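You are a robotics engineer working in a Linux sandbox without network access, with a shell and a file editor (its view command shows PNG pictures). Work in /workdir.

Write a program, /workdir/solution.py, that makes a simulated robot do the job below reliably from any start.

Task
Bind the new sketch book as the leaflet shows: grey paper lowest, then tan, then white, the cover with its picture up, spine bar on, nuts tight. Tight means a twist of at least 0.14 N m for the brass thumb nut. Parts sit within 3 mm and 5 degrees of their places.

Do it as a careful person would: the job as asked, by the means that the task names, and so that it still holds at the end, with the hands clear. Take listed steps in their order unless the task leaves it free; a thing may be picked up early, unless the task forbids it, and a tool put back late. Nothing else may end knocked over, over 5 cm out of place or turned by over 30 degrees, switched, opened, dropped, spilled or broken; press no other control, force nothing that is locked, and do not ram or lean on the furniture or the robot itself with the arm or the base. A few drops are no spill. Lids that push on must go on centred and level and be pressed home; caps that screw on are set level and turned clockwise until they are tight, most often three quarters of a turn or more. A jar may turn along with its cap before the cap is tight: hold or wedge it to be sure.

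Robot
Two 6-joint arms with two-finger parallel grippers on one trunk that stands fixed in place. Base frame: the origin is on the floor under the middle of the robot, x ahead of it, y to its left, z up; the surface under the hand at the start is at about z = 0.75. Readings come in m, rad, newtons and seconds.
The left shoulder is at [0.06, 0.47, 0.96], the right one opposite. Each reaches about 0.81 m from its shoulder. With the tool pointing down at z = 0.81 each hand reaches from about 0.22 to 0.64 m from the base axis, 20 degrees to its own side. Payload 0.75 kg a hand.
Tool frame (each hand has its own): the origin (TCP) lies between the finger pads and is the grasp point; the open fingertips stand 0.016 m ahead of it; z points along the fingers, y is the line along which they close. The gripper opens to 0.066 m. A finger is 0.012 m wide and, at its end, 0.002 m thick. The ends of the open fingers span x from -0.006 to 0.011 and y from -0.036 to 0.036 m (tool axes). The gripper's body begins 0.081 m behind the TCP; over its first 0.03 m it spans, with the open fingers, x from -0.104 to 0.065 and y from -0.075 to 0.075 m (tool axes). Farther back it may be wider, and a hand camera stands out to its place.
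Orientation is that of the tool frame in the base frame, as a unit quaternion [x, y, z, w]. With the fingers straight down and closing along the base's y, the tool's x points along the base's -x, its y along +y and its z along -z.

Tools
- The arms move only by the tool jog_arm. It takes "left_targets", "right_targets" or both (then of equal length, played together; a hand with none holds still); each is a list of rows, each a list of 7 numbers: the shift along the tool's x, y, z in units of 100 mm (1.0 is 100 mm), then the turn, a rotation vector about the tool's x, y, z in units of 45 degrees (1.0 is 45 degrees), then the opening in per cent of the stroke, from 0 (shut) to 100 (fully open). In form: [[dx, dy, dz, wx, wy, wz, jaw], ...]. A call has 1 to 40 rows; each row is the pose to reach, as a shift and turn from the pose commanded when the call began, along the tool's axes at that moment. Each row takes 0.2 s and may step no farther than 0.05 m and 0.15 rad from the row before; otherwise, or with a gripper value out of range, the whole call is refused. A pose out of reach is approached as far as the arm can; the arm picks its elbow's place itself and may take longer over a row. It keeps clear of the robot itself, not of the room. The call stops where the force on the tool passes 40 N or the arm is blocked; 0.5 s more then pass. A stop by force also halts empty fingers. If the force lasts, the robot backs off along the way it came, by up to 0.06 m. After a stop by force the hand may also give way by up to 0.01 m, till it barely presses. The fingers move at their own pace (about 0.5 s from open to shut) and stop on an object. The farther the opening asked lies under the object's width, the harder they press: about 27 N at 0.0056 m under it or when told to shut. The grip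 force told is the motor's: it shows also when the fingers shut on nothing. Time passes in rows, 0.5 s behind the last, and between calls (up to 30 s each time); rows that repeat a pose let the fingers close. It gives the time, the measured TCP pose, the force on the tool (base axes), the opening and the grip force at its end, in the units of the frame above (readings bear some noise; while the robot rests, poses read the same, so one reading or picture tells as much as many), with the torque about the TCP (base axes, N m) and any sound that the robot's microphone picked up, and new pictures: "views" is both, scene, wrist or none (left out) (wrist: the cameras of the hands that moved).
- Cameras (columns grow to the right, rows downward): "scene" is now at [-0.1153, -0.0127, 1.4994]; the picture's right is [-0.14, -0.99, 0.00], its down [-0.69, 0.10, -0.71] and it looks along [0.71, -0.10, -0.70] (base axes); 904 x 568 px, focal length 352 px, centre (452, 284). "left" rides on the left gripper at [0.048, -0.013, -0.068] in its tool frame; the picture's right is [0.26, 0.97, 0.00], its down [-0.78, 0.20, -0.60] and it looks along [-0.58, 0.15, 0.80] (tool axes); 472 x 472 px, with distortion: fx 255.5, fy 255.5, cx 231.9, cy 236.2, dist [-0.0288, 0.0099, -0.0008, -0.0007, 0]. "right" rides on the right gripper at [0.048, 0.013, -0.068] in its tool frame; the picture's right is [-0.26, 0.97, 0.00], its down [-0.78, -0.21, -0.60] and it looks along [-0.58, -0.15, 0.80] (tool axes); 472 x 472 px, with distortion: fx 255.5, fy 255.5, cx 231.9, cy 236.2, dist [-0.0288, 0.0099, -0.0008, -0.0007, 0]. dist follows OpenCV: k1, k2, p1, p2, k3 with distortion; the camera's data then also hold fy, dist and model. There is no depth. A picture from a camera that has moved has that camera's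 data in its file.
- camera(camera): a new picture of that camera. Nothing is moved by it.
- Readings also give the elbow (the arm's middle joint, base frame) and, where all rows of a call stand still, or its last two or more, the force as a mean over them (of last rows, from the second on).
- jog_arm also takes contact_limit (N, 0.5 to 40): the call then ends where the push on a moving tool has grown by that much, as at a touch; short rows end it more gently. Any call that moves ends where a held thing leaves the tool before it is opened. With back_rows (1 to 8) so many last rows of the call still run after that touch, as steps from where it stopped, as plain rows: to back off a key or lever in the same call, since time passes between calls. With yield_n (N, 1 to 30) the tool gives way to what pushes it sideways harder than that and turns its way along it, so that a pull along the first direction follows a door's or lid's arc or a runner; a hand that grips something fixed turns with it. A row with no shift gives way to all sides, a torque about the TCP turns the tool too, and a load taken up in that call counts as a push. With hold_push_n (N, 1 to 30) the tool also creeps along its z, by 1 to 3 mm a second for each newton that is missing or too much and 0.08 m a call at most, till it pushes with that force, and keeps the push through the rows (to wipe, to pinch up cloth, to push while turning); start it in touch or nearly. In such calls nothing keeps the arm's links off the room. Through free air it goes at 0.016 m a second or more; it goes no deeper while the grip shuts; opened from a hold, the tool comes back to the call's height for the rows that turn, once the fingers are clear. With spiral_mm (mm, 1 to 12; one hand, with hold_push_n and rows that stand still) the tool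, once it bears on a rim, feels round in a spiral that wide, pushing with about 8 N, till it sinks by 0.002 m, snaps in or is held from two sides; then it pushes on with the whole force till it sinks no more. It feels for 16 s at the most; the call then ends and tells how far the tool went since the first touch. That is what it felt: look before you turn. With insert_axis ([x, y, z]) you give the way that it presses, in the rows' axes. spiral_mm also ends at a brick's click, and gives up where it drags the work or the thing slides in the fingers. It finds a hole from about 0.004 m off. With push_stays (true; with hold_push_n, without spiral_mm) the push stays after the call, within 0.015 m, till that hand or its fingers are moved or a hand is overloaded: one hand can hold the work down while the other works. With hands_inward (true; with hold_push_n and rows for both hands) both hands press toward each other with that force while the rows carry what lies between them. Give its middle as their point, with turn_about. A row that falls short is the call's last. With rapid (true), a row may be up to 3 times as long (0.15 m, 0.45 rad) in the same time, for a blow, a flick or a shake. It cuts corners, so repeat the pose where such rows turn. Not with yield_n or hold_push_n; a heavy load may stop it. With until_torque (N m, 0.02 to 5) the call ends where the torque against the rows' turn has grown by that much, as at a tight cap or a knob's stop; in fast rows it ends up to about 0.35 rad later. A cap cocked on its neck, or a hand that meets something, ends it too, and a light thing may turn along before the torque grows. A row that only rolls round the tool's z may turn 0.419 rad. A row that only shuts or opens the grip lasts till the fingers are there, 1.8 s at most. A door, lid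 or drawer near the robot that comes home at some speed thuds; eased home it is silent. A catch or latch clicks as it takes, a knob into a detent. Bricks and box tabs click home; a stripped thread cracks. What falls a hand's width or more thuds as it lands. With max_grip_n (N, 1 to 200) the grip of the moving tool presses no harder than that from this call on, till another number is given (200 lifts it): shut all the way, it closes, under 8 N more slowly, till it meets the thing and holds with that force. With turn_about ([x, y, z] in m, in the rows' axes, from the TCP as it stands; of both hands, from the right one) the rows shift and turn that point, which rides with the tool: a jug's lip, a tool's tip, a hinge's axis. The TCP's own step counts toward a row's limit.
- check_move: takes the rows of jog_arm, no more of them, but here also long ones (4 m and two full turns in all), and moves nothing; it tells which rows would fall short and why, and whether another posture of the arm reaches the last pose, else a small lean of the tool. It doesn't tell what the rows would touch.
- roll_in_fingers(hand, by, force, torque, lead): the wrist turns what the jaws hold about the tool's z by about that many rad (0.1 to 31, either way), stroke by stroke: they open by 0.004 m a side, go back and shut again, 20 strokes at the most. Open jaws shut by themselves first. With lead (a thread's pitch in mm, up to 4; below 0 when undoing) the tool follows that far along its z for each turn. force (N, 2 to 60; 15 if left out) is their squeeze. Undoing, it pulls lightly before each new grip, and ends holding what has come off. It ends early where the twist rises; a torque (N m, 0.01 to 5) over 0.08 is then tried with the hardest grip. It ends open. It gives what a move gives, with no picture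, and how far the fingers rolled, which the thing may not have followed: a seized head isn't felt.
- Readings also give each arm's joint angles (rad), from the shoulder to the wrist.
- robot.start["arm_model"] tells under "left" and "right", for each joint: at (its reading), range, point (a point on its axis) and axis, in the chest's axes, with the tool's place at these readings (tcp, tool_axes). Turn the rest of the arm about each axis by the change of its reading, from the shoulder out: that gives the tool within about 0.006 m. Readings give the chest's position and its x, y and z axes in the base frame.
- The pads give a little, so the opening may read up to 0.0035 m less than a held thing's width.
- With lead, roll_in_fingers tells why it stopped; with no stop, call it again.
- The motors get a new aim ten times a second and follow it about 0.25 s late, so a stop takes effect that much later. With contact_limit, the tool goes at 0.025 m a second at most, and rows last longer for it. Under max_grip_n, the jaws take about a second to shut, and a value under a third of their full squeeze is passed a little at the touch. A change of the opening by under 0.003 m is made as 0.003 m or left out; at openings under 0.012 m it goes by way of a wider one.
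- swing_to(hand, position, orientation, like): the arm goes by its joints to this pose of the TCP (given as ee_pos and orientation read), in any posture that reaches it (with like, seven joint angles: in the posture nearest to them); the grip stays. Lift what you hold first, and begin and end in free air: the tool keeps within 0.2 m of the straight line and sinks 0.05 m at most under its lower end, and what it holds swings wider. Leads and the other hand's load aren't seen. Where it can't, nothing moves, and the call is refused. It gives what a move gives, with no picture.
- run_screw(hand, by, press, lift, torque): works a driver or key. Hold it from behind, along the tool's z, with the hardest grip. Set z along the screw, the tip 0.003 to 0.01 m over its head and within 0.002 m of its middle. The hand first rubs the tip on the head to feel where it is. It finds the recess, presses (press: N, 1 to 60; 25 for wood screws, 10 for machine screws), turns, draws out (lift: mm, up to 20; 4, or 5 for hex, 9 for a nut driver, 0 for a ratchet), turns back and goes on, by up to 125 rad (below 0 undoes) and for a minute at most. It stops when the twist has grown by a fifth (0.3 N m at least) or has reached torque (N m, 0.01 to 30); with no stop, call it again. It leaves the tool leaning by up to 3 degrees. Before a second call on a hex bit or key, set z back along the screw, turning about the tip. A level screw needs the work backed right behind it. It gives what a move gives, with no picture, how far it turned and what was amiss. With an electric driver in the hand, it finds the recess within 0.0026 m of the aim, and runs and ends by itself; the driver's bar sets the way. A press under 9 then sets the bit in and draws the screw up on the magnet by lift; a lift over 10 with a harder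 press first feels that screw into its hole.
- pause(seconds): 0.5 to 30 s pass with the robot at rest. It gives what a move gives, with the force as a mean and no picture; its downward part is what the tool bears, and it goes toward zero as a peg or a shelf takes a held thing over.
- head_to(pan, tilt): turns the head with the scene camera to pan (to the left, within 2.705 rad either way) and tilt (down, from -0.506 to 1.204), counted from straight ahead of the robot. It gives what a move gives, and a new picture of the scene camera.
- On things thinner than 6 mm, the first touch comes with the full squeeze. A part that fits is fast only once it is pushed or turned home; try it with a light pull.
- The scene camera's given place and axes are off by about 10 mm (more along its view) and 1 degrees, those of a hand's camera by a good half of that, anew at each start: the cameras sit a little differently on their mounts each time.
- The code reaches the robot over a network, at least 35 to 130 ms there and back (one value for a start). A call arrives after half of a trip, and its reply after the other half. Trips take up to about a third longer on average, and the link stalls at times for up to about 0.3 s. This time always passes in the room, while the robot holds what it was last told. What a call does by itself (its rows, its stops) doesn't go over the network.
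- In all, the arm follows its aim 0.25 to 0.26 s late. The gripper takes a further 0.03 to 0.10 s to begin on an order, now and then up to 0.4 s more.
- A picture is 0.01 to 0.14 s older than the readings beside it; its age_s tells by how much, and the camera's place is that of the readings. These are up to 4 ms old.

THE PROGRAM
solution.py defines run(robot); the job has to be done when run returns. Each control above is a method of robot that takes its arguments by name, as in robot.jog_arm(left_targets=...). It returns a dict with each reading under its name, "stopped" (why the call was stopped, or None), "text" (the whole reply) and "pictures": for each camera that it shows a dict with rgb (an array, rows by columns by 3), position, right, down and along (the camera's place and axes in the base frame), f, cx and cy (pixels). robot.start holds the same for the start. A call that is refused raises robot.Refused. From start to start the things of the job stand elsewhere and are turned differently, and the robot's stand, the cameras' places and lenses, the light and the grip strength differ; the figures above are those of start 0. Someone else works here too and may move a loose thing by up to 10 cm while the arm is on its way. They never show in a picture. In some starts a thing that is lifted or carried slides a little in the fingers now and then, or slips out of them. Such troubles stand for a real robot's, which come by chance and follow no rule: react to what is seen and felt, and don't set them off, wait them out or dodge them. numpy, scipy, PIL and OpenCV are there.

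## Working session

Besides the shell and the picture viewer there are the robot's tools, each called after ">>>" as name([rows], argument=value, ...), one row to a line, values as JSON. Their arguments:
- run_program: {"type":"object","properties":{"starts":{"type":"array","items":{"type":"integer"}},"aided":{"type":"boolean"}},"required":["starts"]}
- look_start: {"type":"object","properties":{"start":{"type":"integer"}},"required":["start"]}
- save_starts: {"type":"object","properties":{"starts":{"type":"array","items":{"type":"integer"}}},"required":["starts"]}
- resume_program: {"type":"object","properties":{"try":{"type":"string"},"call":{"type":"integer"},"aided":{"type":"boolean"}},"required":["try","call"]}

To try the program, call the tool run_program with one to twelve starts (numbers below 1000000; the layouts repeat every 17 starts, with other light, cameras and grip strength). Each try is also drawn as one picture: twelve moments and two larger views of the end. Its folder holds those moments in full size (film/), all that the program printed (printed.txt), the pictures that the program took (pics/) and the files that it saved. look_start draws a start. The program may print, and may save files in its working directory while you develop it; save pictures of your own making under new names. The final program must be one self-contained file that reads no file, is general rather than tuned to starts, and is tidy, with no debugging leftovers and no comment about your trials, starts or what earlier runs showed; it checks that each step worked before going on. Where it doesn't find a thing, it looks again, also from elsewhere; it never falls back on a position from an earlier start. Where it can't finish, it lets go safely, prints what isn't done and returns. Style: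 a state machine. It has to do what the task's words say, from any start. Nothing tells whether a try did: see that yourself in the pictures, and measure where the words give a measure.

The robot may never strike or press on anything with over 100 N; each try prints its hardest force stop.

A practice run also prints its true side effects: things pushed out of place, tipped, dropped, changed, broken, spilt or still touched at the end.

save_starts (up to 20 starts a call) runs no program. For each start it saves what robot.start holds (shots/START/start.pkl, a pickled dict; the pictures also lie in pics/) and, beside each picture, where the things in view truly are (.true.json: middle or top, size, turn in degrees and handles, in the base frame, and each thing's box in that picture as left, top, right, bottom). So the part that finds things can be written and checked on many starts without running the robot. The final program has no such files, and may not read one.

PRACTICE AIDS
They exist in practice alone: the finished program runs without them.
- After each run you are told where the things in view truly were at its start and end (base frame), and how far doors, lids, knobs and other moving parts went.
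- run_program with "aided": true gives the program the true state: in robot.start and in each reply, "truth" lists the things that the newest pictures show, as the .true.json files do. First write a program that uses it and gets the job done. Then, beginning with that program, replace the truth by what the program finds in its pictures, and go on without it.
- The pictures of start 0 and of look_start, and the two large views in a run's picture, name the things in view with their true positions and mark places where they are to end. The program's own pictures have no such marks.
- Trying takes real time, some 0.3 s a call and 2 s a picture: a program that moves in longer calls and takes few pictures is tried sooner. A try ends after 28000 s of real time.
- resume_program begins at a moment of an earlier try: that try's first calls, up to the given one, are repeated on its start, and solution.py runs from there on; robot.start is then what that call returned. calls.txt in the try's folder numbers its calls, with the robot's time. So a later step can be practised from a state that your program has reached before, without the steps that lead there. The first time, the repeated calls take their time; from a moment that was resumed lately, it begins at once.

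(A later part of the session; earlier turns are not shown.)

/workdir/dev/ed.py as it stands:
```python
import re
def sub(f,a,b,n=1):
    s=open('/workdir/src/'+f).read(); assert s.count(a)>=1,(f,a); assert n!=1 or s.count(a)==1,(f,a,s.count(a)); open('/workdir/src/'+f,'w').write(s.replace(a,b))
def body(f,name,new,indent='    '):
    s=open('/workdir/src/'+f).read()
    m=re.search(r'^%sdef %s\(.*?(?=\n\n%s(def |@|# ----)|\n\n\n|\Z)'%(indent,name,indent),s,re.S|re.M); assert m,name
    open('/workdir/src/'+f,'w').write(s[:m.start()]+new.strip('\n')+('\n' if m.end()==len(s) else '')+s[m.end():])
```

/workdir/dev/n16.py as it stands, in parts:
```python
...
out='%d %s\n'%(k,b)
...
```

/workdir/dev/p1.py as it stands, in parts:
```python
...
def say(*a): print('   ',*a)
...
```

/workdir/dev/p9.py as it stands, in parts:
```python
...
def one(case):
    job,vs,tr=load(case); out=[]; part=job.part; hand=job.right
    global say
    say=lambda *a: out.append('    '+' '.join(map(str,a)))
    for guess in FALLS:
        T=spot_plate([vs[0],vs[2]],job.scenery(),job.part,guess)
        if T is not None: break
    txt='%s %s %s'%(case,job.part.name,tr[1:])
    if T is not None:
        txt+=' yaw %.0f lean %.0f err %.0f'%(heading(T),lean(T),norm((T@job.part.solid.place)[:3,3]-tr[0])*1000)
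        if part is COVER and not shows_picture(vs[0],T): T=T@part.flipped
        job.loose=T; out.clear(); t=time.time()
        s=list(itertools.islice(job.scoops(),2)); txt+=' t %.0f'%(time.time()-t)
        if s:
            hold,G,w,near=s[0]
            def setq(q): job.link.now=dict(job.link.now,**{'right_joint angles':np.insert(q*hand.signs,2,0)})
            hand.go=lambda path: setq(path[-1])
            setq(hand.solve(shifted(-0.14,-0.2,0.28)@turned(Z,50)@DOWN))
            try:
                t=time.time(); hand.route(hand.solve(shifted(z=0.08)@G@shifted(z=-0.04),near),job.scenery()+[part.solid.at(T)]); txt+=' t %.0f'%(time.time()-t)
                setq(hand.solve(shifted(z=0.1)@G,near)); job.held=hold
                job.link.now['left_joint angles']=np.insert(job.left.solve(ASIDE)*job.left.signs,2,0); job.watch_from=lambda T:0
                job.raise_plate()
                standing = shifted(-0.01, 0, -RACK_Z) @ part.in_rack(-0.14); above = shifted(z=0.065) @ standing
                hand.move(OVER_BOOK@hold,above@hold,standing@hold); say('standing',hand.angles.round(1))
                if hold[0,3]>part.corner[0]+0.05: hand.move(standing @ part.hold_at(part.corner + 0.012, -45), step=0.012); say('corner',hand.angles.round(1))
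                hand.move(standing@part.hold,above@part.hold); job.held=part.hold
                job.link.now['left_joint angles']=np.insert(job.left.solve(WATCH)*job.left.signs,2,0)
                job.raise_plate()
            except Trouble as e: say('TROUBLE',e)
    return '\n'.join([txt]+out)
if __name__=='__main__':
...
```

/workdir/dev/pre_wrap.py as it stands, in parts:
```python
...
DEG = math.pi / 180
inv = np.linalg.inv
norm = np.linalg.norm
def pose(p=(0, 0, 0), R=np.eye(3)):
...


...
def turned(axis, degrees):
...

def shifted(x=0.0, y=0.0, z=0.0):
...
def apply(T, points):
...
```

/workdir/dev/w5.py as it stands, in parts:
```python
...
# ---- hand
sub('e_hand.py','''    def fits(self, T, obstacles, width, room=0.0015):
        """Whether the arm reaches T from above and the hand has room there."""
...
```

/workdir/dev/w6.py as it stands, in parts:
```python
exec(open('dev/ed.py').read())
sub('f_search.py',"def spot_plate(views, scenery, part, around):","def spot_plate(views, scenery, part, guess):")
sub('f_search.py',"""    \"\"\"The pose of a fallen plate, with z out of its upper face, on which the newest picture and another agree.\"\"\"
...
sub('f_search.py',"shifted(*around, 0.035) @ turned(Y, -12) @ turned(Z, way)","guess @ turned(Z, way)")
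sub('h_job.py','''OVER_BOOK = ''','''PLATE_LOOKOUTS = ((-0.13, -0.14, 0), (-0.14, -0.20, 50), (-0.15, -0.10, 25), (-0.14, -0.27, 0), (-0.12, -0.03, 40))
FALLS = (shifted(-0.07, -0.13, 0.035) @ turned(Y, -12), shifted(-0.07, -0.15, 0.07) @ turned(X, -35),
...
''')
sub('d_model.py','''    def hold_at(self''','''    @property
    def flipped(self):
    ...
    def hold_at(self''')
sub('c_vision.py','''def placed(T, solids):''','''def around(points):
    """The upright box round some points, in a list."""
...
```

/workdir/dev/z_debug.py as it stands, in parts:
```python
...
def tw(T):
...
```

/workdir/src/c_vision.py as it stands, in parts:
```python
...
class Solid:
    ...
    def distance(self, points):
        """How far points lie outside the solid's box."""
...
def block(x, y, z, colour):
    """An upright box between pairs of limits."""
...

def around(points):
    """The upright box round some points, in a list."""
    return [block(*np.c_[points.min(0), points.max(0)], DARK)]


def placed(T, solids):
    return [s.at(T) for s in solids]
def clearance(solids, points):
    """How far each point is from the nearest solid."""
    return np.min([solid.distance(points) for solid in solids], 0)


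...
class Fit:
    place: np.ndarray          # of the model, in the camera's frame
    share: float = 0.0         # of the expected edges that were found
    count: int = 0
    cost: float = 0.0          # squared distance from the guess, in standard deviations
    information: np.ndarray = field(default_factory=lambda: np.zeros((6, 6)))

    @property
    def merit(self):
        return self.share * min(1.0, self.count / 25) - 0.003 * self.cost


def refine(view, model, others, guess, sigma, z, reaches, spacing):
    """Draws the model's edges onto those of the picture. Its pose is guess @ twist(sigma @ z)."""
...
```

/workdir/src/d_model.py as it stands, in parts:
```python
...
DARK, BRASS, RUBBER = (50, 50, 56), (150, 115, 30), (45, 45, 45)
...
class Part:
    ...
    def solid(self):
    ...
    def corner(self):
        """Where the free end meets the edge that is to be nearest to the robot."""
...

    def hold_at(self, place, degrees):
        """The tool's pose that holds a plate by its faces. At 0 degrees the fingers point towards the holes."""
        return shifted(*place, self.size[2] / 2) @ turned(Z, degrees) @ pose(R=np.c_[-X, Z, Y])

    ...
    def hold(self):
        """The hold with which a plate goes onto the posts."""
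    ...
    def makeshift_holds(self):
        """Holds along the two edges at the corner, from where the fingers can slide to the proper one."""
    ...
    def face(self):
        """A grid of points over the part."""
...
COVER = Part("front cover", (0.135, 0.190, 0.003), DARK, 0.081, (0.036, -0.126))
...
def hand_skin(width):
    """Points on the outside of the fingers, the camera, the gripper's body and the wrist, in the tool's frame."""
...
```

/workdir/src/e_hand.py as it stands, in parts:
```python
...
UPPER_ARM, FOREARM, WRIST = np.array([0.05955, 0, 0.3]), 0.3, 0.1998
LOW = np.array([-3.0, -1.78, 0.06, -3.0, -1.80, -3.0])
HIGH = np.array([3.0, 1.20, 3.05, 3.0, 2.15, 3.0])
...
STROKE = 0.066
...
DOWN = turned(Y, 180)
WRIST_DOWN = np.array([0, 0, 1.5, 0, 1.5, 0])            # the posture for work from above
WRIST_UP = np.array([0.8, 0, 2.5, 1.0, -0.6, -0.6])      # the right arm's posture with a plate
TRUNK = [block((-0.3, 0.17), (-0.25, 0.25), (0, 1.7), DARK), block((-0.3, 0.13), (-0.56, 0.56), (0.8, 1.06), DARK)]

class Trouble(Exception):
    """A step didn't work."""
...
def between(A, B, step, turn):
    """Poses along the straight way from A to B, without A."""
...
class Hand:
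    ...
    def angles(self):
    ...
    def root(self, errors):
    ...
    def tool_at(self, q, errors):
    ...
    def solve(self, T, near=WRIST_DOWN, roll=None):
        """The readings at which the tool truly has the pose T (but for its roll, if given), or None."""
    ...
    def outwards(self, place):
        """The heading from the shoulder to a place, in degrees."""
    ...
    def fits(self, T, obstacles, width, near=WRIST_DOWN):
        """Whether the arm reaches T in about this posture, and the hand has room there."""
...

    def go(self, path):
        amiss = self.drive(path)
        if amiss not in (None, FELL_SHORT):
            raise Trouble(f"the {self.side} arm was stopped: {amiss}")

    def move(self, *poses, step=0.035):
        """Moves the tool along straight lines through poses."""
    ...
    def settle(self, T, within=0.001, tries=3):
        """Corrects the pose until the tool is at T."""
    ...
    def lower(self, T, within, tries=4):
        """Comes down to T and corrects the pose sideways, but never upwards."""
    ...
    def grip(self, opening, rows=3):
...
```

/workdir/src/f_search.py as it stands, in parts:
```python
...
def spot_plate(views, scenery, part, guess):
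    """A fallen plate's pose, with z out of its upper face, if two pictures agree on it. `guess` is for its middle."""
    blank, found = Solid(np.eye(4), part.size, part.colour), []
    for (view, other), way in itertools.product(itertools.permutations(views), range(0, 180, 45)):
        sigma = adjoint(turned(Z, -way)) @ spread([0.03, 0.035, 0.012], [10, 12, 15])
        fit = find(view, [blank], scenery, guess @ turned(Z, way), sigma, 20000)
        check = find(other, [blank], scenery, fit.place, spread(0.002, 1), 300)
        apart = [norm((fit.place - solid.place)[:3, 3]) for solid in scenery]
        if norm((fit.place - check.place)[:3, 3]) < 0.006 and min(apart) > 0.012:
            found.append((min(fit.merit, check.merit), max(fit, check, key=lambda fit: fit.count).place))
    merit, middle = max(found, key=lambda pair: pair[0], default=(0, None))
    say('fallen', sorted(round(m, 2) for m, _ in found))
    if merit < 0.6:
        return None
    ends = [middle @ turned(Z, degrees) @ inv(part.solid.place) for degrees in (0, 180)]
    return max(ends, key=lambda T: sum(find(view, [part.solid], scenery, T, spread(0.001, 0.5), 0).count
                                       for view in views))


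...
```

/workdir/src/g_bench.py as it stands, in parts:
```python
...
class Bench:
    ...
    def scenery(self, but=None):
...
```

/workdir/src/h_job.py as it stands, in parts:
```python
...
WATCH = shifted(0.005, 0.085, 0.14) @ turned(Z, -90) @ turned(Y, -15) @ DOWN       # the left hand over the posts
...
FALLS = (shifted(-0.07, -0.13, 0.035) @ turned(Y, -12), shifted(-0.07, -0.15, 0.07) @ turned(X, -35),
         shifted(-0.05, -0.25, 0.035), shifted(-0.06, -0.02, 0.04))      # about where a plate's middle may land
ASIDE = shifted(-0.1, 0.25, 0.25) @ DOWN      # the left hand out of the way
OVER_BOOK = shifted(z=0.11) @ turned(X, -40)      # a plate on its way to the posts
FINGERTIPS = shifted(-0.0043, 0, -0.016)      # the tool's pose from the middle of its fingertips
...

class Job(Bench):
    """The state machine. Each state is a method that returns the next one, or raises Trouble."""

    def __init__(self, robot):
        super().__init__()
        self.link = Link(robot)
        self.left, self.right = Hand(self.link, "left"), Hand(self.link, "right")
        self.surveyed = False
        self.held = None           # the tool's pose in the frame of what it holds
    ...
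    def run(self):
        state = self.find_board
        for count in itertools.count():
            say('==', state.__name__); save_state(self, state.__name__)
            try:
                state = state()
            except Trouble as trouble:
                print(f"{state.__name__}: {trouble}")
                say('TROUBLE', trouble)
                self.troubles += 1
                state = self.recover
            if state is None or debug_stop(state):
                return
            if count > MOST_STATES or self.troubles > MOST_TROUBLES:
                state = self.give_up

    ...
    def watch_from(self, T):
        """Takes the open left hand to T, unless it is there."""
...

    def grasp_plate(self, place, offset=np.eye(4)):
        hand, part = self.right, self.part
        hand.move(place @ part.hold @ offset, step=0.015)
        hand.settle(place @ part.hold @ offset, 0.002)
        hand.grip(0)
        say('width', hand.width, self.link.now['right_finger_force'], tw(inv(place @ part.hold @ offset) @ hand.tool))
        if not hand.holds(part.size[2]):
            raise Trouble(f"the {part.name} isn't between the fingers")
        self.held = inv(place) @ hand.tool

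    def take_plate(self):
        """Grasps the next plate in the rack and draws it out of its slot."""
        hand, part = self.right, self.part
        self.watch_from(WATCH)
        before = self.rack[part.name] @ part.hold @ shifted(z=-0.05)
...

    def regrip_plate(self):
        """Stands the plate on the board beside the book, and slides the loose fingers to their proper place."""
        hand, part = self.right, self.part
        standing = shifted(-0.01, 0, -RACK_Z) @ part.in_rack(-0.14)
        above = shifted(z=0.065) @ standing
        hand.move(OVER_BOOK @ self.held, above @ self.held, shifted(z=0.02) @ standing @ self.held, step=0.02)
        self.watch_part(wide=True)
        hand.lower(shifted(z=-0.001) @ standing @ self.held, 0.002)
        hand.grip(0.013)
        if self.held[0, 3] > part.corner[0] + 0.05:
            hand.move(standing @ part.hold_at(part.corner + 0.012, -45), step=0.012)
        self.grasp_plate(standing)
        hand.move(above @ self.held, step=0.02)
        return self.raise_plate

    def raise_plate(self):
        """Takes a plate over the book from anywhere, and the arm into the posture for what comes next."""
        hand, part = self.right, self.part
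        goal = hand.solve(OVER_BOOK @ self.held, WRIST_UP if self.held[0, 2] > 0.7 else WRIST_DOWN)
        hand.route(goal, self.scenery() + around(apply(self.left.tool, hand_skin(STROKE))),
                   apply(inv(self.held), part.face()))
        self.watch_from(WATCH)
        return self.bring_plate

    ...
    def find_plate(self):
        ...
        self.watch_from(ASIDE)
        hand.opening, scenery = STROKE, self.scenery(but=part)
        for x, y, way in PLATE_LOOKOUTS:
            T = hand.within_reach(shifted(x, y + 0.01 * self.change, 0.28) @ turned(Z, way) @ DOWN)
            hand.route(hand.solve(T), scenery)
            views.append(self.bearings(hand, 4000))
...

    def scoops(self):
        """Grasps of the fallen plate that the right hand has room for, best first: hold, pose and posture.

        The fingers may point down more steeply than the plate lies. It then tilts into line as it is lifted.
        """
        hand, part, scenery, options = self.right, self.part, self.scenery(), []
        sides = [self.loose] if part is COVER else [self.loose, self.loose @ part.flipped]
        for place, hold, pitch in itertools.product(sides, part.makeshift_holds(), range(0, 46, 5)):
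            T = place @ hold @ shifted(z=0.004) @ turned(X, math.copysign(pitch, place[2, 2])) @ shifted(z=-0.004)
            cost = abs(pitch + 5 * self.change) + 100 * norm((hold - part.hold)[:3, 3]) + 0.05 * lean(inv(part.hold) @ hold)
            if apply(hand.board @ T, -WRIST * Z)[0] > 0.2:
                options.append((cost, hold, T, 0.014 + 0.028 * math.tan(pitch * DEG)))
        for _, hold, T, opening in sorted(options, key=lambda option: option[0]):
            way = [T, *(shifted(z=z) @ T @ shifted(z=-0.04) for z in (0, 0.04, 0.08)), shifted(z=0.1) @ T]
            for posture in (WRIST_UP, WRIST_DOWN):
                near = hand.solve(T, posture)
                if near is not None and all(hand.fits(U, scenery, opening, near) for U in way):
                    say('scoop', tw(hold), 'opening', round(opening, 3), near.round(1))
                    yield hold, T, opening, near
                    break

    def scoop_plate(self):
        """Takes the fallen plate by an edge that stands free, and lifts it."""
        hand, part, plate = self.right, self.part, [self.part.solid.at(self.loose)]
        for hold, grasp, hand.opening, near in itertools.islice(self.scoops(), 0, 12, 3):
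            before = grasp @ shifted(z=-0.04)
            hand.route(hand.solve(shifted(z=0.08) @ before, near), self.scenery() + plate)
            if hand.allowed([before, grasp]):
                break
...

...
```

```bash
cd /workdir && cat > dev/w7.py <<'E'
exec(open('dev/ed.py').read())
body('e_hand.py','route','''
    def route(self, goal, obstacles, load=None):
        """Goes to other joint angles by a way that has room. `load`: points of what it holds, in the tool's frame."""
        def room(q):
            T = self.tool_at(q, self.errors)
            own = clearance(obstacles, apply(T, hand_skin(self.width)[::7]))
            return own if load is None else min(own, clearance(obstacles + body, apply(T, load)))

        if goal is None:
            raise Trouble(f"the {self.side} arm has no posture for where it is to go")
        body, rng = placed(inv(self.board), BODY), np.random.default_rng(0)
        least = min(0.04, 0.8 * room(self.angles), 0.8 * room(goal))
        for scatter in np.linspace(0, 1, 400):
            via = np.clip((self.angles + goal) / 2 + scatter * rng.normal(size=6) * [0.4, 0.5, 0.6, 1, 1, 1], LOW, HIGH)
            path = np.vstack([np.linspace(self.angles, via, 13)[1:], np.linspace(via, goal, 13)[1:]])
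            if all(room(q) > least for q in path):
                say('route', self.angles.round(1), via.round(1), goal.round(1), 'room %.0f scatter %.2f' % (least * 1000, scatter))
                self.go(path if scatter else [goal])
                break
        if np.abs(self.angles - goal).max() > 0.3:
            raise Trouble(f"the {self.side} arm finds no way into its next posture")
''')
sub('e_hand.py','''TRUNK = [block((-0.3, 0.17), (-0.25, 0.25), (0, 1.7), DARK), block((-0.3, 0.13), (-0.56, 0.56), (0.8, 1.06), DARK)]''','''BODY = [block((-0.3, 0.15), (-0.2, 0.2), (0, 1.7), DARK), block((-0.3, 0.13), (-0.56, 0.56), (0.8, 1.06), DARK)]''')
sub('c_vision.py','''    """How far each point is from the nearest solid."""
    return np.min([solid.distance(points) for solid in solids], 0)''','''    """The least distance between some solids and some points."""
    return min(solid.distance(points).min() for solid in solids)''')
sub('f_search.py',"if merit < 0.6:\n        return None\n    ends","if merit < 0.7:\n        return None\n    ends")
body('h_job.py','regrip_plate','''
    def regrip_plate(self):
        """Stands the plate on the board, and slides the loose fingers along its edges to their proper place."""
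        hand, part = self.right, self.part
        standing = part.standing
        above = shifted(z=0.03) @ standing
        hand.route(hand.solve(above @ self.held, hand.angles), self.scenery(), apply(inv(self.held), part.face()))
        hand.lower(shifted(z=-0.002) @ standing @ self.held, 0.002)
        hand.grip(0.013)
        if self.held[0, 3] > part.corner[0] + 0.05:
            hand.move(standing @ part.hold_at(part.corner + 0.012, -45), step=0.012)
        self.grasp_plate(standing)
        hand.move(shifted(z=0.06) @ hand.tool, step=0.02)
        return self.raise_plate
''')
sub('d_model.py','''    def hold_at(self''','''    @property
    def standing(self):
        """A plate on its edge in front of the rack, where the right hand gets at it from all round its corner."""
        return shifted(-0.115, -0.16, self.size[1] / 2 - self.hole_y) @ turned(Z, 55) @ turned(X, -90)

    def hold_at(self''')
sub('h_job.py','''            for posture in (WRIST_UP, WRIST_DOWN):
                near = hand.solve(T, posture)
                if near is not None and all(hand.fits(U, scenery, opening, near) for U in way):
''','''            for posture in (WRIST_UP, WRIST_DOWN):
                near = hand.solve(T, posture)
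                if (near is not None and all(hand.fits(U, scenery, opening, near) for U in way)
                        and all(hand.fits(U @ hold, scenery, 0.013, posture_for(hold))
                                for U in (OVER_BOOK, part.standing))):
''')
sub('h_job.py',"WRIST_UP if self.held[0, 2] > 0.7 else WRIST_DOWN","posture_for(self.held)")
sub('h_job.py','''class Job(Bench):''','''def posture_for(hold):
    """The right arm's posture with a plate that it holds from the side or by its free end."""
    return WRIST_UP if hold[0, 2] > 0.6 else WRIST_DOWN


class Job(Bench):''')
E
python dev/w7.py && python - <<'E'
s=open('/workdir/dev/p9.py').read()
a=s.index("                standing = shifted(-0.01"); b=s.index("            except Trouble")
s=s[:a]+"""                job.link.now['left_joint angles']=np.insert(job.left.solve(WATCH)*job.left.signs,2,0)
                hand.grip=lambda *a:say('standing',hand.angles.round(1)); hand.holds=lambda *a:True; job.link.now['right_finger_force']=0
                job.regrip_plate(); job.raise_plate()
"""+s[b:]
s=s.replace("job.loose=T; out.clear()","job.loose=T; del out[:-1]").replace("scoops(),2","scoops(),1").replace("global say","global say,tw")
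s=s.replace("    for guess in FALLS:","    for guess in FALLS:")
open('/workdir/dev/p9.py','w').write(s)
E
OMP_NUM_THREADS=1 python dev/p9.py | grep -v width | cut -c1-190
```

```text
072_start117 grey paper (-7.0, 40) yaw 7 lean 40 err 1 t 1 t 4
    fallen [(0.29), (0.38), (0.44), (0.77), (0.82), (0.82), (0.83), (0.84)]
    scoop [25.5 -165.1 2.5 mm 29.6 -110.4 -110.4 deg] opening 0.014 [ 0.1  0.3  2.8 -0.9 -1.3 -2.3]
    route [ 0.7 -0.2  1.9 -0.   1.5 -0.3] [ 0.6 -0.7  2.7 -0.7 -0.7 -1.2] [-0.1 -0.3  2.9 -1.4 -1.1 -1.6] room 32 scatter 0.62
    route [ 0.1 -0.3  2.8 -1.2 -0.9 -1.6] [ 0.5 -0.1  1.2 -0.4  0.6 -0.8] [ 0.3  0.6  1.2  0.8  1.8 -0.1] room 6 scatter 0.61
    route [ 0.3  0.6  1.2  0.8  1.8 -0.1] [ 0.5  0.5  1.4  0.4  1.9 -0.1] [ 0.8  0.4  1.4 -0.1  1.9 -0.2] room 6 scatter 0.05
    standing [ 0.8  0.4  1.5 -0.1  1.8 -0.2]
    standing [ 0.3 -0.2  2.9  2.2  0.8 -2.8]
    TROUBLE the right arm finds no way into its next posture
073_start122 front cover (18.0, 24) yaw 18 lean 25 err 2 t 1 t 0
    picture 192.1262 52.909035
    scoop [47.5 -168.0 1.5 mm 0.0 127.3 127.3 deg] opening 0.034 [ 0.4  0.7  1.7  1.4  1.  -1.3]
    route [ 0.9  0.2  1.3 -0.   1.6 -0.1] [ 0.6  0.3  1.5  0.6  1.3 -0.6] [ 0.3  0.5  1.8  1.2  1.1 -1.1] room 40 scatter 0.00
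    route [ 0.4  0.5  1.7  1.3  1.  -1. ] [ 0.5  0.6  1.4  1.   1.1 -0.4] [0.5 0.7 1.1 0.8 1.1 0.1] room 1 scatter 0.02
    route [0.5 0.7 1.1 0.8 1.1 0.1] [ 0.7  0.6  1.   0.7  1.4 -0.2] [ 0.9  0.6  0.9 -0.   1.6 -0.1] room 11 scatter 0.09
    standing [ 0.9  0.6  1.  -0.   1.5 -0.1]
    TROUBLE the right hand can't reach [-0.136 -0.188  0.145]
074_start125 white paper (-26.0, 16) yaw -26 lean 16 err 1 t 1 t 2
    fallen [(0.16), (0.3), (0.35), (0.36), (0.96), (0.97), (0.97), (0.98)]
    scoop [-26.5 -165.1 2.5 mm 29.6 110.4 110.4 deg] opening 0.027 [-0.2  0.5  2.5  1.3  1.1  1.5]
    route [ 0.7 -0.2  1.9 -0.   1.5 -0.2] [ 0.1 -0.3  2.2  0.   1.3  1. ] [-0.4  0.1  2.4  1.   1.3  1.9] room 15 scatter 0.26
    TROUBLE the right arm finds no way into its next posture
075_start82 front cover (-22.0, 3) yaw -22 lean 4 err 1 t 1 t 0
    picture 171.71034 38.305782
    scoop [-61.8 -55.3 1.5 mm 41.8 100.8 100.8 deg] opening 0.022 [ 1.2  0.8  1.9  0.9 -1.   1.2]
    route [ 0.9  0.2  1.3 -0.   1.6 -0. ] [1.1 0.4 1.7 0.5 0.3 0.5] [ 1.3  0.5  2.   1.1 -1.   1.1] room 40 scatter 0.00
    route [ 1.2  0.5  1.9  1.  -0.9  1. ] [ 1.1  0.5  1.8  1.1 -0.6  0.5] [ 1.1  0.5  1.7  1.1 -0.4  0.1] room 40 scatter 0.00
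    route [ 1.1  0.5  1.7  1.1 -0.4  0.1] [ 0.9  0.2  2.   0.1 -0.9 -0.1] [ 0.8  0.1  2.4 -0.5 -0.2  0.4] room 11 scatter 0.26
    standing [ 0.8  0.3  2.4 -0.4 -0.3  0.2]
    standing [ 0.8  0.2  2.4 -0.3 -0.5  0.1]
    route [ 0.8 -0.   2.4 -0.4 -0.3  0.3] [ 1.   0.3  2.2  0.3 -0.6  0. ] [ 1.1  0.5  1.8  1.1 -0.7  0.1] room 0 scatter 0.19
076_start11 tan paper (-11.0, 16) yaw -12 lean 16 err 0 t 3
    fallen [(0.43), (0.46), (0.47), (0.48), (0.95), (0.96), (0.98), (0.98)]
071_start0 tan paper (211.0, 180) yaw -149 lean 0 err 0 t 1 t 0
    fallen [(0.2), (0.26), (0.89), (0.91), (0.92), (0.93)]
    scoop [-57.8 -94.9 2.5 mm 61.5 80.2 80.2 deg] opening 0.024 [ 1.1  0.7  2.2  1.  -1.  -1.7]
    route [ 0.6  0.   1.6  0.1  1.6 -0.2] [ 0.9  0.2  2.   0.6  0.3 -1.1] [ 1.2  0.3  2.4  1.2 -0.9 -2. ] room 40 scatter 0.00
    route [ 1.1  0.3  2.3  1.1 -0.9 -2. ] [ 1.1  0.4  2.2  1.1 -0.9 -0.8] [ 1.   0.4  2.1  1.1 -1.   0.4] room 7 scatter 0.00
    route [ 1.   0.4  2.1  1.1 -1.   0.4] [ 0.8 -0.1  2.3  0.2 -1.6  1.1] [ 0.3  0.2  2.8 -0.6 -1.1  0.2] room 12 scatter 0.41
    standing [ 0.3  0.4  2.7 -0.6 -1.2  0.1]
    standing [ 0.4 -0.   2.7 -0.7 -0.7  0.4]
    TROUBLE the right arm finds no way into its next posture
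071_start1 grey paper (250.0, 100)
    fallen [(0.0), (0.0), (0.0), (0.01), (0.01), (0.03), (0.4)]
    fallen [(-0.0), (0.0), (0.0), (0.0), (0.0), (0.01), (0.03), (0.03)]
    fallen [(-0.0), (0.01), (0.01), (0.01), (0.01), (0.02), (0.02), (0.04)]
    fallen [(0.35), (0.43), (0.55)]
071_start2 white paper (190.0, 180) yaw -170 lean 1 err 1 t 1 t 0
    fallen [(0.17), (0.18), (0.87), (0.91), (0.93), (0.95), (0.96)]
    scoop [-59.8 -131.3 2.5 mm 41.8 100.8 100.8 deg] opening 0.034 [ 1.4  1.1  1.1 -0.9  1.5  0.7]
    route [ 0.7  0.2  1.3 -0.   1.6 -0.2] [ 1.1  0.6  1.2 -0.4  1.6  0.2] [ 1.4  0.9  1.  -0.9  1.7  0.5] room 40 scatter 0.00
    route [ 1.4  0.9  1.1 -0.9  1.6  0.6] [ 0.9  0.4  1.7 -1.5  0.2  0.9] [ 0.8  0.3  2.   0.6 -0.3  0.5] room -4 scatter 0.44
    route [ 0.8  0.3  2.   0.6 -0.3  0.5] [ 0.7  0.   2.   0.7 -0.3 -0.5] [ 0.6 -0.1  2.3  1.   0.3 -1.3] room 12 scatter 0.10
    standing [ 0.6  0.   2.4  1.4  0.2 -1.7]
    standing [ 0.6  0.1  2.5  2.5  0.6 -2.8]
    TROUBLE the right arm finds no way into its next posture
071_start3 front cover (213.0, 158) yaw -147 lean 23 err 1 t 0
    picture 50.877 52.25272
071_start4 front cover (212.0, 160) yaw -147 lean 20 err 2 t 0 t 0
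    picture 53.87995 55.541832
    scoop [29.6 -168.3 1.5 mm 15.7 119.3 119.3 deg] opening 0.03 [ 1.3  1.1  1.  -1.1  1.6  1. ]
    route [ 0.8  0.1  1.5 -0.1  1.5 -0.1] [ 1.1  0.6  1.2 -0.6  1.7  0.3] [ 1.4  1.   1.  -1.1  1.8  0.8] room 40 scatter 0.00
    route [ 1.3  0.9  1.1 -1.1  1.7  0.8] [ 0.9  0.3  1.  -0.2  1.8  1.6] [ 0.5  0.4  1.6  0.9  0.7 -0.1] room 14 scatter 0.59
    route [ 0.5  0.4  1.6  0.9  0.7 -0.1] [ 0.7  0.3  1.5  0.7  0.9 -0.3] [ 0.8  0.2  1.6 -0.   1.1 -0.2] room 11 scatter 0.09
    standing [ 0.8  0.3  1.7 -0.   1.  -0.2]
    standing [ 0.7  0.1  2.5  2.7  0.6 -3. ]
    route [ 0.7 -0.1  2.5  2.4  0.4 -2.7] [ 0.8  0.1  2.1  1.6 -0.5 -1.4] [ 1.   0.4  2.   1.  -0.7  0.2] room 0 scatter 0.10
071_start5 tan paper (173.0, 180) yaw 173 lean 1 err 1 t 0 t 0
    fallen [(0.27), (0.28), (0.45), (0.53), (0.7), (0.88), (0.9), (0.91)]
    scoop [-58.6 -33.0 2.5 mm 52.4 90.7 90.7 deg] opening 0.027 [ 1.3  1.1  1.  -1.   1.6  0.6]
    route [ 0.9  0.2  1.4  0.1  1.5 -0. ] [ 1.1  0.6  1.1 -0.5  1.7  0.3] [ 1.3  1.   0.9 -1.   1.8  0.5] room 40 scatter 0.04
    TROUBLE the right arm finds no way into its next posture
071_start6 tan paper (45.0, 75)
    fallen [(0.05), (0.11), (0.23), (0.33), (0.36), (0.37), (0.44), (0.46)]
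    fallen [(0.0), (0.36), (0.4), (0.41), (0.53), (0.56), (0.56), (0.57)]
    fallen [(0.49), (0.51), (0.6)]
    fallen [(0.09), (0.09), (0.1), (0.23), (0.37), (0.43), (0.56), (0.56)]
071_start7 grey paper (201.0, 156) yaw -159 lean 24 err 1 t 1
    fallen [(-0.0), (0.09), (0.38), (0.94), (0.98), (0.98), (0.98)]
071_start8 grey paper (-17.0, 5) yaw -17 lean 5 err 1 t 1 t 3
    fallen [(0.34), (0.42), (0.42), (0.54), (0.68), (0.69), (0.85), (0.86)]
    scoop [-59.8 -131.3 2.5 mm 41.8 100.8 100.8 deg] opening 0.03 [ 1.   0.6  2.2  0.7 -0.9  1.5]
    route [ 0.8  0.1  1.5  0.   1.5 -0.1] [ 1.  -0.   1.8  0.9  0.5  0.6] [ 1.1  0.2  2.4  0.9 -0.7  1.2] room 40 scatter 0.28
    route [ 1.   0.3  2.3  0.9 -0.6  1.2] [ 1.   0.2  2.2  0.9 -0.5  0.8] [ 0.9  0.2  2.1  0.8 -0.3  0.4] room 9 scatter 0.00
    route [ 0.9  0.2  2.1  0.8 -0.3  0.4] [ 0.7 -0.2  2.3  0.4 -0.2 -0.2] [ 0.7 -0.2  2.4  1.   0.2 -1.1] room 12 scatter 0.26
    standing [ 0.7 -0.1  2.5  1.7  0.2 -1.8]
    standing [ 0.7  0.   2.6  2.7  0.6 -2.9]
    TROUBLE the right arm finds no way into its next posture
071_start9 front cover (178.0, 180) yaw 178 lean 0 err 1 t 0 t 0
    picture 26.290688 28.610264
    scoop [-61.8 -55.3 1.5 mm 41.8 100.8 100.8 deg] opening 0.03 [ 1.3  0.9  1.4 -0.8  1.6  0.8]
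    route [ 0.8 -0.1  1.8  0.   1.5 -0.1] [ 1.1  0.3  1.5 -0.4  1.7  0.3] [ 1.4  0.7  1.3 -0.8  1.8  0.7] room 40 scatter 0.00
    route [ 1.3  0.7  1.4 -0.8  1.8  0.7] [ 1.   0.3  1.9 -1.5  0.2  1. ] [ 1.   0.3  2.2  0.7 -0.5  0.5] room 30 scatter 0.44
    route [ 1.   0.3  2.2  0.7 -0.5  0.5] [ 0.7 -0.1  2.4  0.6 -0.3  0.7] [ 0.6 -0.1  2.8 -0.8 -0.3  0.5] room 10 scatter 0.25
    standing [ 0.6  0.1  2.8 -0.5 -0.5  0.2]
    standing [ 0.6 -0.1  2.8 -0.5 -0.7  0.2]
    route [ 0.6 -0.4  2.7 -0.9 -0.4  0.6] [ 0.7  0.   2.6  0.1 -0.7  0.4] [ 1.   0.2  2.3  1.  -0.7  0.3] room 0 scatter 0.19
071_start10 front cover (178.0, 180) yaw 178 lean 0 err 1 t 2 t 0
    picture 42.396725 44.237473
    scoop [-61.8 -15.3 1.5 mm 41.8 100.8 100.8 deg] opening 0.03 [ 1.3  0.9  1.4 -0.8  1.6  0.8]
    route [ 0.9 -0.   1.6  0.   1.5 -0. ] [ 1.1  0.4  1.5 -0.4  1.7  0.3] [ 1.3  0.7  1.3 -0.8  1.8  0.7] room 40 scatter 0.00
    route [ 1.3  0.7  1.4 -0.8  1.7  0.7] [ 1.   0.4  1.8 -1.4  0.1  0.9] [ 1.1  0.5  1.9  1.  -0.5  0.4] room 33 scatter 0.44
    route [ 1.1  0.5  1.9  1.  -0.5  0.4] [ 0.9  0.2  2.2  0.9 -0.4  0.4] [ 0.8  0.2  2.6 -0.2 -0.4  0.1] room 11 scatter 0.25
    standing [ 0.8  0.3  2.6 -0.2 -0.6  0. ]
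    standing [ 0.8  0.   2.7 -0.2 -0.6  0.1]
    route [ 0.8 -0.2  2.6 -0.4 -0.3  0.3] [ 0.8  0.1  2.5  0.5 -0.9  0.1] [ 1.1  0.3  2.1  1.1 -0.7  0.2] room 0 scatter 0.21
071_start11 grey paper (-13.0, 18) yaw -15 lean 18 err 0 t 4
    fallen [(0.07), (0.1), (0.17), (0.56), (0.88), (0.89), (0.9), (0.9)]
```

```bash
cd /workdir && cat > dev/w8.py <<'E'
exec(open('dev/ed.py').read())
sub('c_vision.py','''def around(points):
    """The upright box round some points, in a list."""
    return [block(*np.c_[points.min(0), points.max(0)], DARK)]


''','')
sub('d_model.py','''    @property
    def standing(self):
        """A plate on its edge in front of the rack, where the right hand gets at it from all round its corner."""
        return shifted(-0.115, -0.16, self.size[1] / 2 - self.hole_y) @ turned(Z, 55) @ turned(X, -90)

''','')
sub('h_job.py','''ASIDE = shifted(-0.1, 0.25, 0.25) @ DOWN      # the left hand out of the way
''','''ASIDE = shifted(-0.1, 0.25, 0.25) @ DOWN      # the left hand out of the way, and the room that it takes there
LEFT_ROOM = [block((-0.5, 0.1), (0.16, 0.6), (0.2, 1), DARK)]
''')
body('h_job.py','regrip_plate','''
    def standing_place(self):
        """For a plate on its edge, between the book and the rack and in the right arm's plane."""
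        shoulder = self.right.root(self.right.errors)
        foot = np.array([np.interp(shoulder[1, 3], (-0.53, -0.36), (-0.115, -0.04)), -0.15,
                         self.part.size[1] / 2 - self.part.hole_y])
        return pose(foot) @ turned(Z, self.right.outwards(foot)) @ turned(X, -90)

    def route_plate(self, place, posture):
        """Takes the held plate to a place, whatever turning of the wrist that needs."""
        self.watch_from(ASIDE)
        self.right.route(self.right.solve(place @ self.held, posture), self.scenery() + LEFT_ROOM,
                         apply(inv(self.held), self.part.face()))
        if not self.right.holds(self.part.size[2]):
            raise Trouble(f"the {self.part.name} has left the fingers")

    def regrip_plate(self):
        """Stands the plate on the board, and slides the loose fingers along its edges to their proper place."""
        hand, part, standing = self.right, self.part, self.standing_place()
        self.route_plate(shifted(z=0.04) @ standing, WRIST_LEVEL)
        down = shifted(z=-0.002) @ standing @ self.held
        hand.slide(down)
        hand.slide(down)
        say('standing', tw(inv(down) @ hand.tool), hand.angles.round(2), self.link.now['right_wrist_force'])
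        hand.grip(0.013)
        if self.held[0, 3] > part.corner[0] + 0.05:
            hand.slide(standing @ part.hold_at(part.corner + 0.012, -45))
        hand.slide(standing @ part.hold)
        hand.slide(standing @ part.hold)
        self.close_on_plate(standing)
        hand.slide(shifted(z=0.06) @ hand.tool)
        return self.raise_plate
''')
body('h_job.py','raise_plate','''
    def raise_plate(self):
        self.route_plate(OVER_BOOK, posture_for(self.held))
        self.watch_from(WATCH)
        return self.bring_plate
''')
body('h_job.py','grasp_plate','''
    def grasp_plate(self, place, offset=np.eye(4)):
        self.right.move(place @ self.part.hold @ offset, step=0.015)
        self.right.settle(place @ self.part.hold @ offset, 0.002)
        self.close_on_plate(place)

    def close_on_plate(self, place):
        hand, part = self.right, self.part
        hand.grip(0)
        say('width', hand.width, self.link.now['right_finger_force'], tw(inv(place @ part.hold) @ hand.tool))
        if not hand.holds(part.size[2]):
            raise Trouble(f"the {part.name} isn't between the fingers")
        self.held = inv(place) @ hand.tool
''')
sub('e_hand.py','''    def go(self, path):''','''    def slide(self, T):
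        """Moves the tool to T within the arm's plane, where the wrist may pass through its straight position."""
        ends = [self.solve(U, WRIST_LEVEL) for U in [self.tool, *between(self.tool, T, 0.008, 0.05)]]
        if any(q is None for q in ends):
            raise Trouble(f"the {self.side} hand can't reach {np.round(T[:3, 3], 3)}")
        self.go([np.r_[q[:3], 0, q[4] * math.cos(q[3]), q[5] + q[3] * math.cos(q[4])] for q in ends[1:]])

    def go(self, path):''')
sub('e_hand.py','''WRIST_UP = ''','''WRIST_LEVEL = np.array([0.7, 0, 2.0, 0, 0, 0])          # with the tool in the arm's plane
WRIST_UP = ''')
body('h_job.py','scoops','''
    def scoops(self):
        """Grasps of the fallen plate that the right hand has room for, best first: hold, pose, opening and posture.

        The fingers may point down more steeply than the plate lies. It then tilts into line as it is lifted.
        """
        def fits(poses, width, near):
            return all(apply(hand.board @ U, -WRIST * Z)[0] > 0.2 and hand.fits(U, scenery, width, near) for U in poses)

        hand, part, scenery, options = self.right, self.part, self.scenery(), []
        sides = [self.loose] if part is COVER else [self.loose, self.loose @ part.flipped]
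        holds = [hold for hold in part.makeshift_holds() if fits([OVER_BOOK @ hold], 0, posture_for(hold))
                 and fits([self.standing_place() @ hold], 0.013, WRIST_LEVEL)]
        for place, hold, pitch in itertools.product(sides, holds, range(0, 46, 5)):
            T = place @ hold @ shifted(z=0.004) @ turned(X, math.copysign(pitch, place[2, 2])) @ shifted(z=-0.004)
            cost = abs(pitch + 5 * self.change) + 100 * norm((hold - part.hold)[:3, 3])
            options.append((cost, hold, T, 0.014 + 0.028 * math.tan(pitch * DEG)))
        for _, hold, T, opening in sorted(options, key=lambda option: option[0]):
            way = [T, *(shifted(z=z) @ T @ shifted(z=-0.04) for z in (0, 0.04, 0.08)), shifted(z=0.1) @ T]
            for posture in (posture_for(hold), WRIST_UP, WRIST_DOWN):
                near = hand.solve(T, posture)
                if near is not None and fits(way, opening, near):
                    say('scoop', len(holds), (hold[:2, 3] * 1000).round(), round(math.atan2(-hold[0, 2], hold[1, 2]) / DEG), 'pitch', round(math.atan((opening - 0.014) / 0.028) / DEG), near.round(1))
                    yield hold, T, opening, near
                    break
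''')
sub('h_job.py',"hand.opening, scenery = STROKE, self.scenery(but=part)","hand.opening, scenery = STROKE, self.scenery(but=part)")
sub('h_job.py',"hand.route(hand.solve(T), scenery)","hand.route(hand.solve(T), scenery + LEFT_ROOM)")
sub('h_job.py',"self.scenery() + plate)\n            if hand.allowed","self.scenery() + plate + LEFT_ROOM)\n            if hand.allowed")
E
python dev/w8.py && sed -i 's/left.solve(WATCH)/left.solve(ASIDE)/; s/job.link.now\[.right_finger_force.\]=0/job.link.now["right_finger_force"]=0; job.link.now["right_wrist_force"]=0/; s/job.watch_from=lambda T:0/job.watch_from=lambda T:0; hand.holds=lambda *a:True/' dev/p9.py && OMP_NUM_THREADS=1 python dev/p9.py | grep -v "fallen\|picture\|standing \[ *[0-9]\.[0-9] " | cut -c1-190
```

```text
072_start117 grey paper (-7.0, 40) yaw 7 lean 40 err 1 t 2 t 2
    scoop 29 [  47. -164.] 15 pitch 0 [0.  0.2 2.8 1.8 1.1 1.1]
    route [ 0.7 -0.2  1.9 -0.   1.5 -0.3] [ 0.2 -0.5  2.3  0.2  1.3  0.9] [-0.2 -0.3  2.7  1.4  1.2  1.8] room 36 scatter 0.26
    route [ 0.  -0.3  2.7  1.5  1.   1.8] [0.1 0.1 1.7 1.  1.2 1.1] [ 0.2  0.5  1.4  0.9  1.5 -0.1] room 6 scatter 0.20
    route [ 0.2  0.5  1.4  0.9  1.5 -0.1] [ 0.4  0.5  1.2  0.4  1.7 -0. ] [ 0.6  0.5  1.1 -0.   1.8 -0. ] room 6 scatter 0.04
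    standing [-0.2 8.1 -0.2 mm -2.3 -0.1 0.1 deg] [ 0.63  0.52  1.25  0.    1.67 -0.03] 0
    width 0.066 0 [0.1 -2.0 -0.0 mm 0.6 0.0 -0.0 deg]
    route [ 0.6 -0.3  2.7  0.  -0.3 -0.1] [ 0.8 -0.2  2.6  0.4 -0.5  0.2] [ 1.   0.1  2.4  0.8 -0.8  0.4] room -1 scatter 0.04
073_start122 front cover (18.0, 24) yaw 18 lean 25 err 2 t 1 t 0
    scoop 48 [  48. -168.] 0 pitch 35 [ 0.4  0.7  1.7  1.4  1.  -1.3]
    route [ 0.9  0.2  1.3 -0.   1.6 -0.1] [ 0.6  0.3  1.5  0.6  1.3 -0.6] [ 0.3  0.5  1.8  1.2  1.1 -1.1] room 40 scatter 0.00
    route [ 0.4  0.5  1.7  1.3  1.  -1. ] [ 0.5  0.6  1.4  1.   1.1 -0.4] [0.5 0.7 1.1 0.8 1.1 0.1] room 1 scatter 0.02
    route [0.5 0.7 1.1 0.8 1.1 0.1] [ 0.7  0.7  0.9  0.5  1.3 -0. ] [ 0.9  0.7  0.8 -0.   1.7 -0.1] room 7 scatter 0.08
    standing [-0.1 5.1 -0.1 mm -1.5 -0.0 0.0 deg] [ 0.9   0.67  0.96  0.    1.54 -0.07] 0
    width 0.066 0 [0.0 -1.6 -0.0 mm 0.5 0.0 -0.0 deg]
    route [ 0.9 -0.   2.3  0.  -0.3 -0.1] [ 1.   0.2  2.1  0.6 -0.5 -0. ] [ 1.1  0.5  1.8  1.2 -0.7 -0. ] room 16 scatter 0.00
074_start125 white paper (-26.0, 16) yaw -26 lean 16 err 1 t 1 t 2
    scoop 28 [ -26. -165.] -30 pitch 25 [-0.2  0.5  2.5  1.3  1.1  1.5]
    route [ 0.7 -0.2  1.9 -0.   1.5 -0.2] [ 0.1 -0.3  2.2  0.   1.3  1. ] [-0.4  0.1  2.4  1.   1.3  1.9] room 15 scatter 0.26
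    TROUBLE the right arm finds no way into its next posture
075_start82 front cover (-22.0, 3) yaw -22 lean 4 err 1 t 1 t 0
    scoop 51 [ -28. -169.] -30 pitch 25 [ 0.9  0.6  2.4  0.2 -1.   1.6]
    route [ 0.9  0.2  1.3 -0.   1.6 -0. ] [0.9 0.2 1.9 0.1 0.4 0.7] [ 1.   0.2  2.6  0.3 -0.7  1.4] room 40 scatter 0.00
    route [ 0.9  0.2  2.4  0.3 -0.7  1.4] [ 0.9  0.2  2.1  0.6 -0.2  0.8] [0.8 0.2 1.8 0.9 0.2 0.1] room 13 scatter 0.04
    route [0.8 0.2 1.8 0.9 0.2 0.1] [0.8 0.1 1.9 0.4 0.5 0. ] [ 0.9  0.   1.9 -0.   0.7 -0. ] room 7 scatter 0.00
    standing [-0.2 5.4 -0.1 mm -1.6 -0.1 0.0 deg] [ 0.91  0.1   1.95  0.    0.59 -0.06] 0
    width 0.066 0 [0.1 -3.5 -0.0 mm 1.0 0.0 -0.0 deg]
    route [ 0.9 -0.   2.3  0.  -0.3 -0.1] [ 1.   0.2  2.1  0.6 -0.5 -0. ] [ 1.1  0.5  1.8  1.2 -0.7  0. ] room 17 scatter 0.00
076_start11 tan paper (-11.0, 16) yaw -12 lean 16 err 0 t 2
071_start0 tan paper (211.0, 180) yaw -149 lean 0 err 0 t 1 t 0
    scoop 43 [  -6. -165.] -30 pitch 25 [ 1.2  1.   1.2 -1.1  1.5  0.7]
    route [ 0.6  0.   1.6  0.1  1.6 -0.2] [ 1.   0.4  1.4 -0.5  1.6  0.2] [ 1.3  0.9  1.1 -1.   1.6  0.5] room 40 scatter 0.00
    route [ 1.2  0.8  1.2 -1.   1.6  0.5] [0.8 0.5 1.6 0.2 1.  0.1] [ 0.5  0.1  2.   1.4  0.4 -0.4] room -18 scatter 0.00
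    route [ 0.5  0.1  2.   1.4  0.4 -0.4] [ 0.6  0.1  2.   0.7  0.6 -0.2] [0.6 0.  1.9 0.  0.7 0.1] room -1 scatter 0.00
    standing [-0.3 -4.8 -0.1 mm 1.4 -0.1 -0.1 deg] [0.64 0.06 2.01 0.   0.59 0.1 ] 0
    width 0.066 0 [0.4 7.5 -0.1 mm -2.1 0.1 0.1 deg]
    route [ 0.6 -0.2  2.5  0.  -0.3  0.1] [ 0.8  0.   2.4  0.4 -0.5  0.3] [ 0.9  0.2  2.2  0.9 -0.7  0.5] room 8 scatter 0.00
071_start1 grey paper (250.0, 100)
071_start2 white paper (190.0, 180) yaw -170 lean 1 err 1 t 1 t 0
    scoop 49 [ -60. -111.] -45 pitch 45 [ 1.3  0.9  1.3 -0.8  1.3  0.7]
    route [ 0.7  0.2  1.3 -0.   1.6 -0.2] [ 1.   0.5  1.3 -0.4  1.5  0.2] [ 1.3  0.8  1.2 -0.7  1.5  0.5] room 40 scatter 0.00
    route [ 1.3  0.7  1.3 -0.8  1.4  0.5] [ 0.9  0.3  1.7 -1.5  0.1  0.8] [ 0.8  0.3  1.9  0.7 -0.3  0.4] room -6 scatter 0.44
    route [ 0.8  0.3  1.9  0.7 -0.3  0.4] [ 0.8  0.2  2.   0.3 -0.2  0.3] [ 0.7  0.   2.3 -0.1  0.1  0.1] room 10 scatter 0.06
    width 0.066 0 [0.0 0.6 -0.0 mm -0.2 0.0 -0.0 deg]
    route [ 0.7 -0.   2.4  0.  -0.3 -0. ] [ 0.8  0.2  2.2  0.5 -0.5  0.1] [ 0.9  0.4  1.9  1.  -0.7  0.2] room 21 scatter 0.00
071_start3 front cover (213.0, 158) yaw -147 lean 23 err 1 t 1
071_start4 front cover (212.0, 160) yaw -147 lean 20 err 2 t 1 t 0
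    scoop 51 [  28. -168.] 0 pitch 40 [ 1.3  1.1  0.9 -0.9  1.6  1. ]
    route [ 0.8  0.1  1.5 -0.1  1.5 -0.1] [ 1.1  0.5  1.1 -0.5  1.7  0.4] [ 1.3  1.   0.8 -0.9  1.8  0.8] room 40 scatter 0.00
    route [ 1.3  0.9  0.9 -0.9  1.7  0.9] [ 1.   0.6  0.6 -0.4  1.5 -0.3] [ 0.4  0.5  1.4  0.9  1.1 -0. ] room -3 scatter 0.51
    route [ 0.4  0.5  1.4  0.9  1.1 -0. ] [ 0.6  0.4  1.3  0.2  1.6 -0.3] [ 0.8  0.5  1.2 -0.1  1.5 -0.1] room 7 scatter 0.24
    standing [-0.6 12.1 -0.4 mm -3.5 -0.2 0.0 deg] [ 0.82  0.49  1.27  0.    1.38 -0.07] 0
    width 0.066 0 [0.3 -5.2 -0.1 mm 1.5 0.1 -0.0 deg]
    route [ 0.8 -0.1  2.4  0.  -0.3 -0.1] [ 0.9  0.1  2.2  0.5 -0.5  0. ] [ 1.   0.4  2.   1.  -0.7  0.1] room 15 scatter 0.00
071_start5 tan paper (173.0, 180) yaw 173 lean 1 err 1 t 1 t 0
    scoop 38 [-59. -53.] -60 pitch 40 [ 1.2  1.1  0.9 -0.8  1.5  0.5]
    route [ 0.9  0.2  1.4  0.1  1.5 -0. ] [ 1.1  0.6  1.1 -0.3  1.6  0.2] [ 1.3  0.9  0.8 -0.8  1.7  0.4] room 40 scatter 0.00
    TROUBLE the right arm finds no way into its next posture
071_start6 tan paper (45.0, 75)
071_start7 grey paper (201.0, 156) yaw -159 lean 24 err 1 t 1
071_start8 grey paper (-17.0, 5) yaw -17 lean 5 err 1 t 2 t 2
    scoop 38 [ -25. -166.] -45 pitch 35 [ 0.9  0.6  2.3  0.5 -0.8  1.5]
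    route [ 0.8  0.1  1.5  0.   1.5 -0.1] [0.9 0.1 1.8 0.5 0.2 0.2] [ 0.9  0.1  2.4  0.8 -0.5  1.2] room 16 scatter 0.22
    route [ 0.9  0.2  2.3  0.7 -0.5  1.2] [ 0.8  0.2  2.2  0.7 -0.4  0.9] [ 0.8  0.1  2.1  0.6 -0.2  0.5] room 2 scatter 0.00
    route [ 0.8  0.1  2.1  0.6 -0.2  0.5] [0.8 0.  2.1 0.3 0.  0.3] [ 0.8 -0.1  2.2 -0.   0.3  0. ] room 4 scatter 0.00
    width 0.066 0 [0.2 5.0 -0.1 mm -1.4 0.0 -0.0 deg]
    route [ 0.8 -0.1  2.5  0.  -0.3  0. ] [ 0.9  0.1  2.3  0.5 -0.6  0.2] [ 1.   0.3  2.   1.  -0.8  0.3] room 18 scatter 0.00
071_start9 front cover (178.0, 180) yaw 178 lean 0 err 1 t 1 t 0
    scoop 36 [ -62. -115.] -45 pitch 45 [ 1.3  0.9  1.2 -0.7  1.6  0.7]
    route [ 0.8 -0.1  1.8  0.   1.5 -0.1] [ 1.   0.3  1.4 -0.3  1.7  0.2] [ 1.3  0.8  1.  -0.7  1.8  0.5] room 40 scatter 0.00
    route [ 1.3  0.8  1.1 -0.7  1.7  0.5] [1.  0.4 1.7 0.  0.7 0.5] [ 0.9  0.1  2.3  0.7 -0.4  0.5] room -18 scatter 0.06
    route [ 0.9  0.1  2.3  0.7 -0.4  0.5] [ 0.8 -0.2  2.3  0.2 -0.4  0.1] [ 0.7 -0.3  2.5 -0.1  0.1  0. ] room 10 scatter 0.10
    standing [-0.0 1.0 -0.0 mm -0.3 -0.0 0.0 deg] [ 0.74 -0.14  2.61  0.   -0.08 -0.03] 0
    width 0.066 0 [0.0 1.7 -0.0 mm -0.5 0.0 0.0 deg]
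    route [ 0.7 -0.2  2.6  0.  -0.3 -0. ] [ 0.9 -0.   2.4  0.5 -0.5  0.1] [ 1.   0.2  2.3  1.  -0.7  0.3] room 18 scatter 0.00
071_start10 front cover (178.0, 180) yaw 178 lean 0 err 1 t 1 t 0
    scoop 35 [-62. -55.] -45 pitch 40 [ 1.3  0.9  1.2 -0.7  1.6  0.7]
    route [ 0.9 -0.   1.6  0.   1.5 -0. ] [ 1.1  0.4  1.4 -0.4  1.7  0.3] [ 1.3  0.8  1.1 -0.7  1.8  0.6] room 40 scatter 0.00
    route [ 1.3  0.7  1.2 -0.7  1.7  0.6] [ 0.8  0.2  1.1 -0.1  1.5  0.8] [ 1.1  0.4  2.   0.9 -0.5  0.4] room 27 scatter 0.67
    route [ 1.1  0.4  2.   0.9 -0.5  0.4] [ 1.   0.2  2.2  0.5 -0.4  0.2] [ 0.9 -0.   2.5  0.  -0.2 -0. ] room 5 scatter 0.06
    width 0.066 0 [0.0 0.8 0.0 mm -0.2 0.0 0.0 deg]
    route [ 0.9 -0.2  2.5  0.  -0.3 -0. ] [ 1.   0.1  2.3  0.5 -0.5  0.1] [ 1.1  0.3  2.1  1.1 -0.8  0.2] room 16 scatter 0.00
071_start11 grey paper (-13.0, 18) yaw -15 lean 18 err 0 t 2
```

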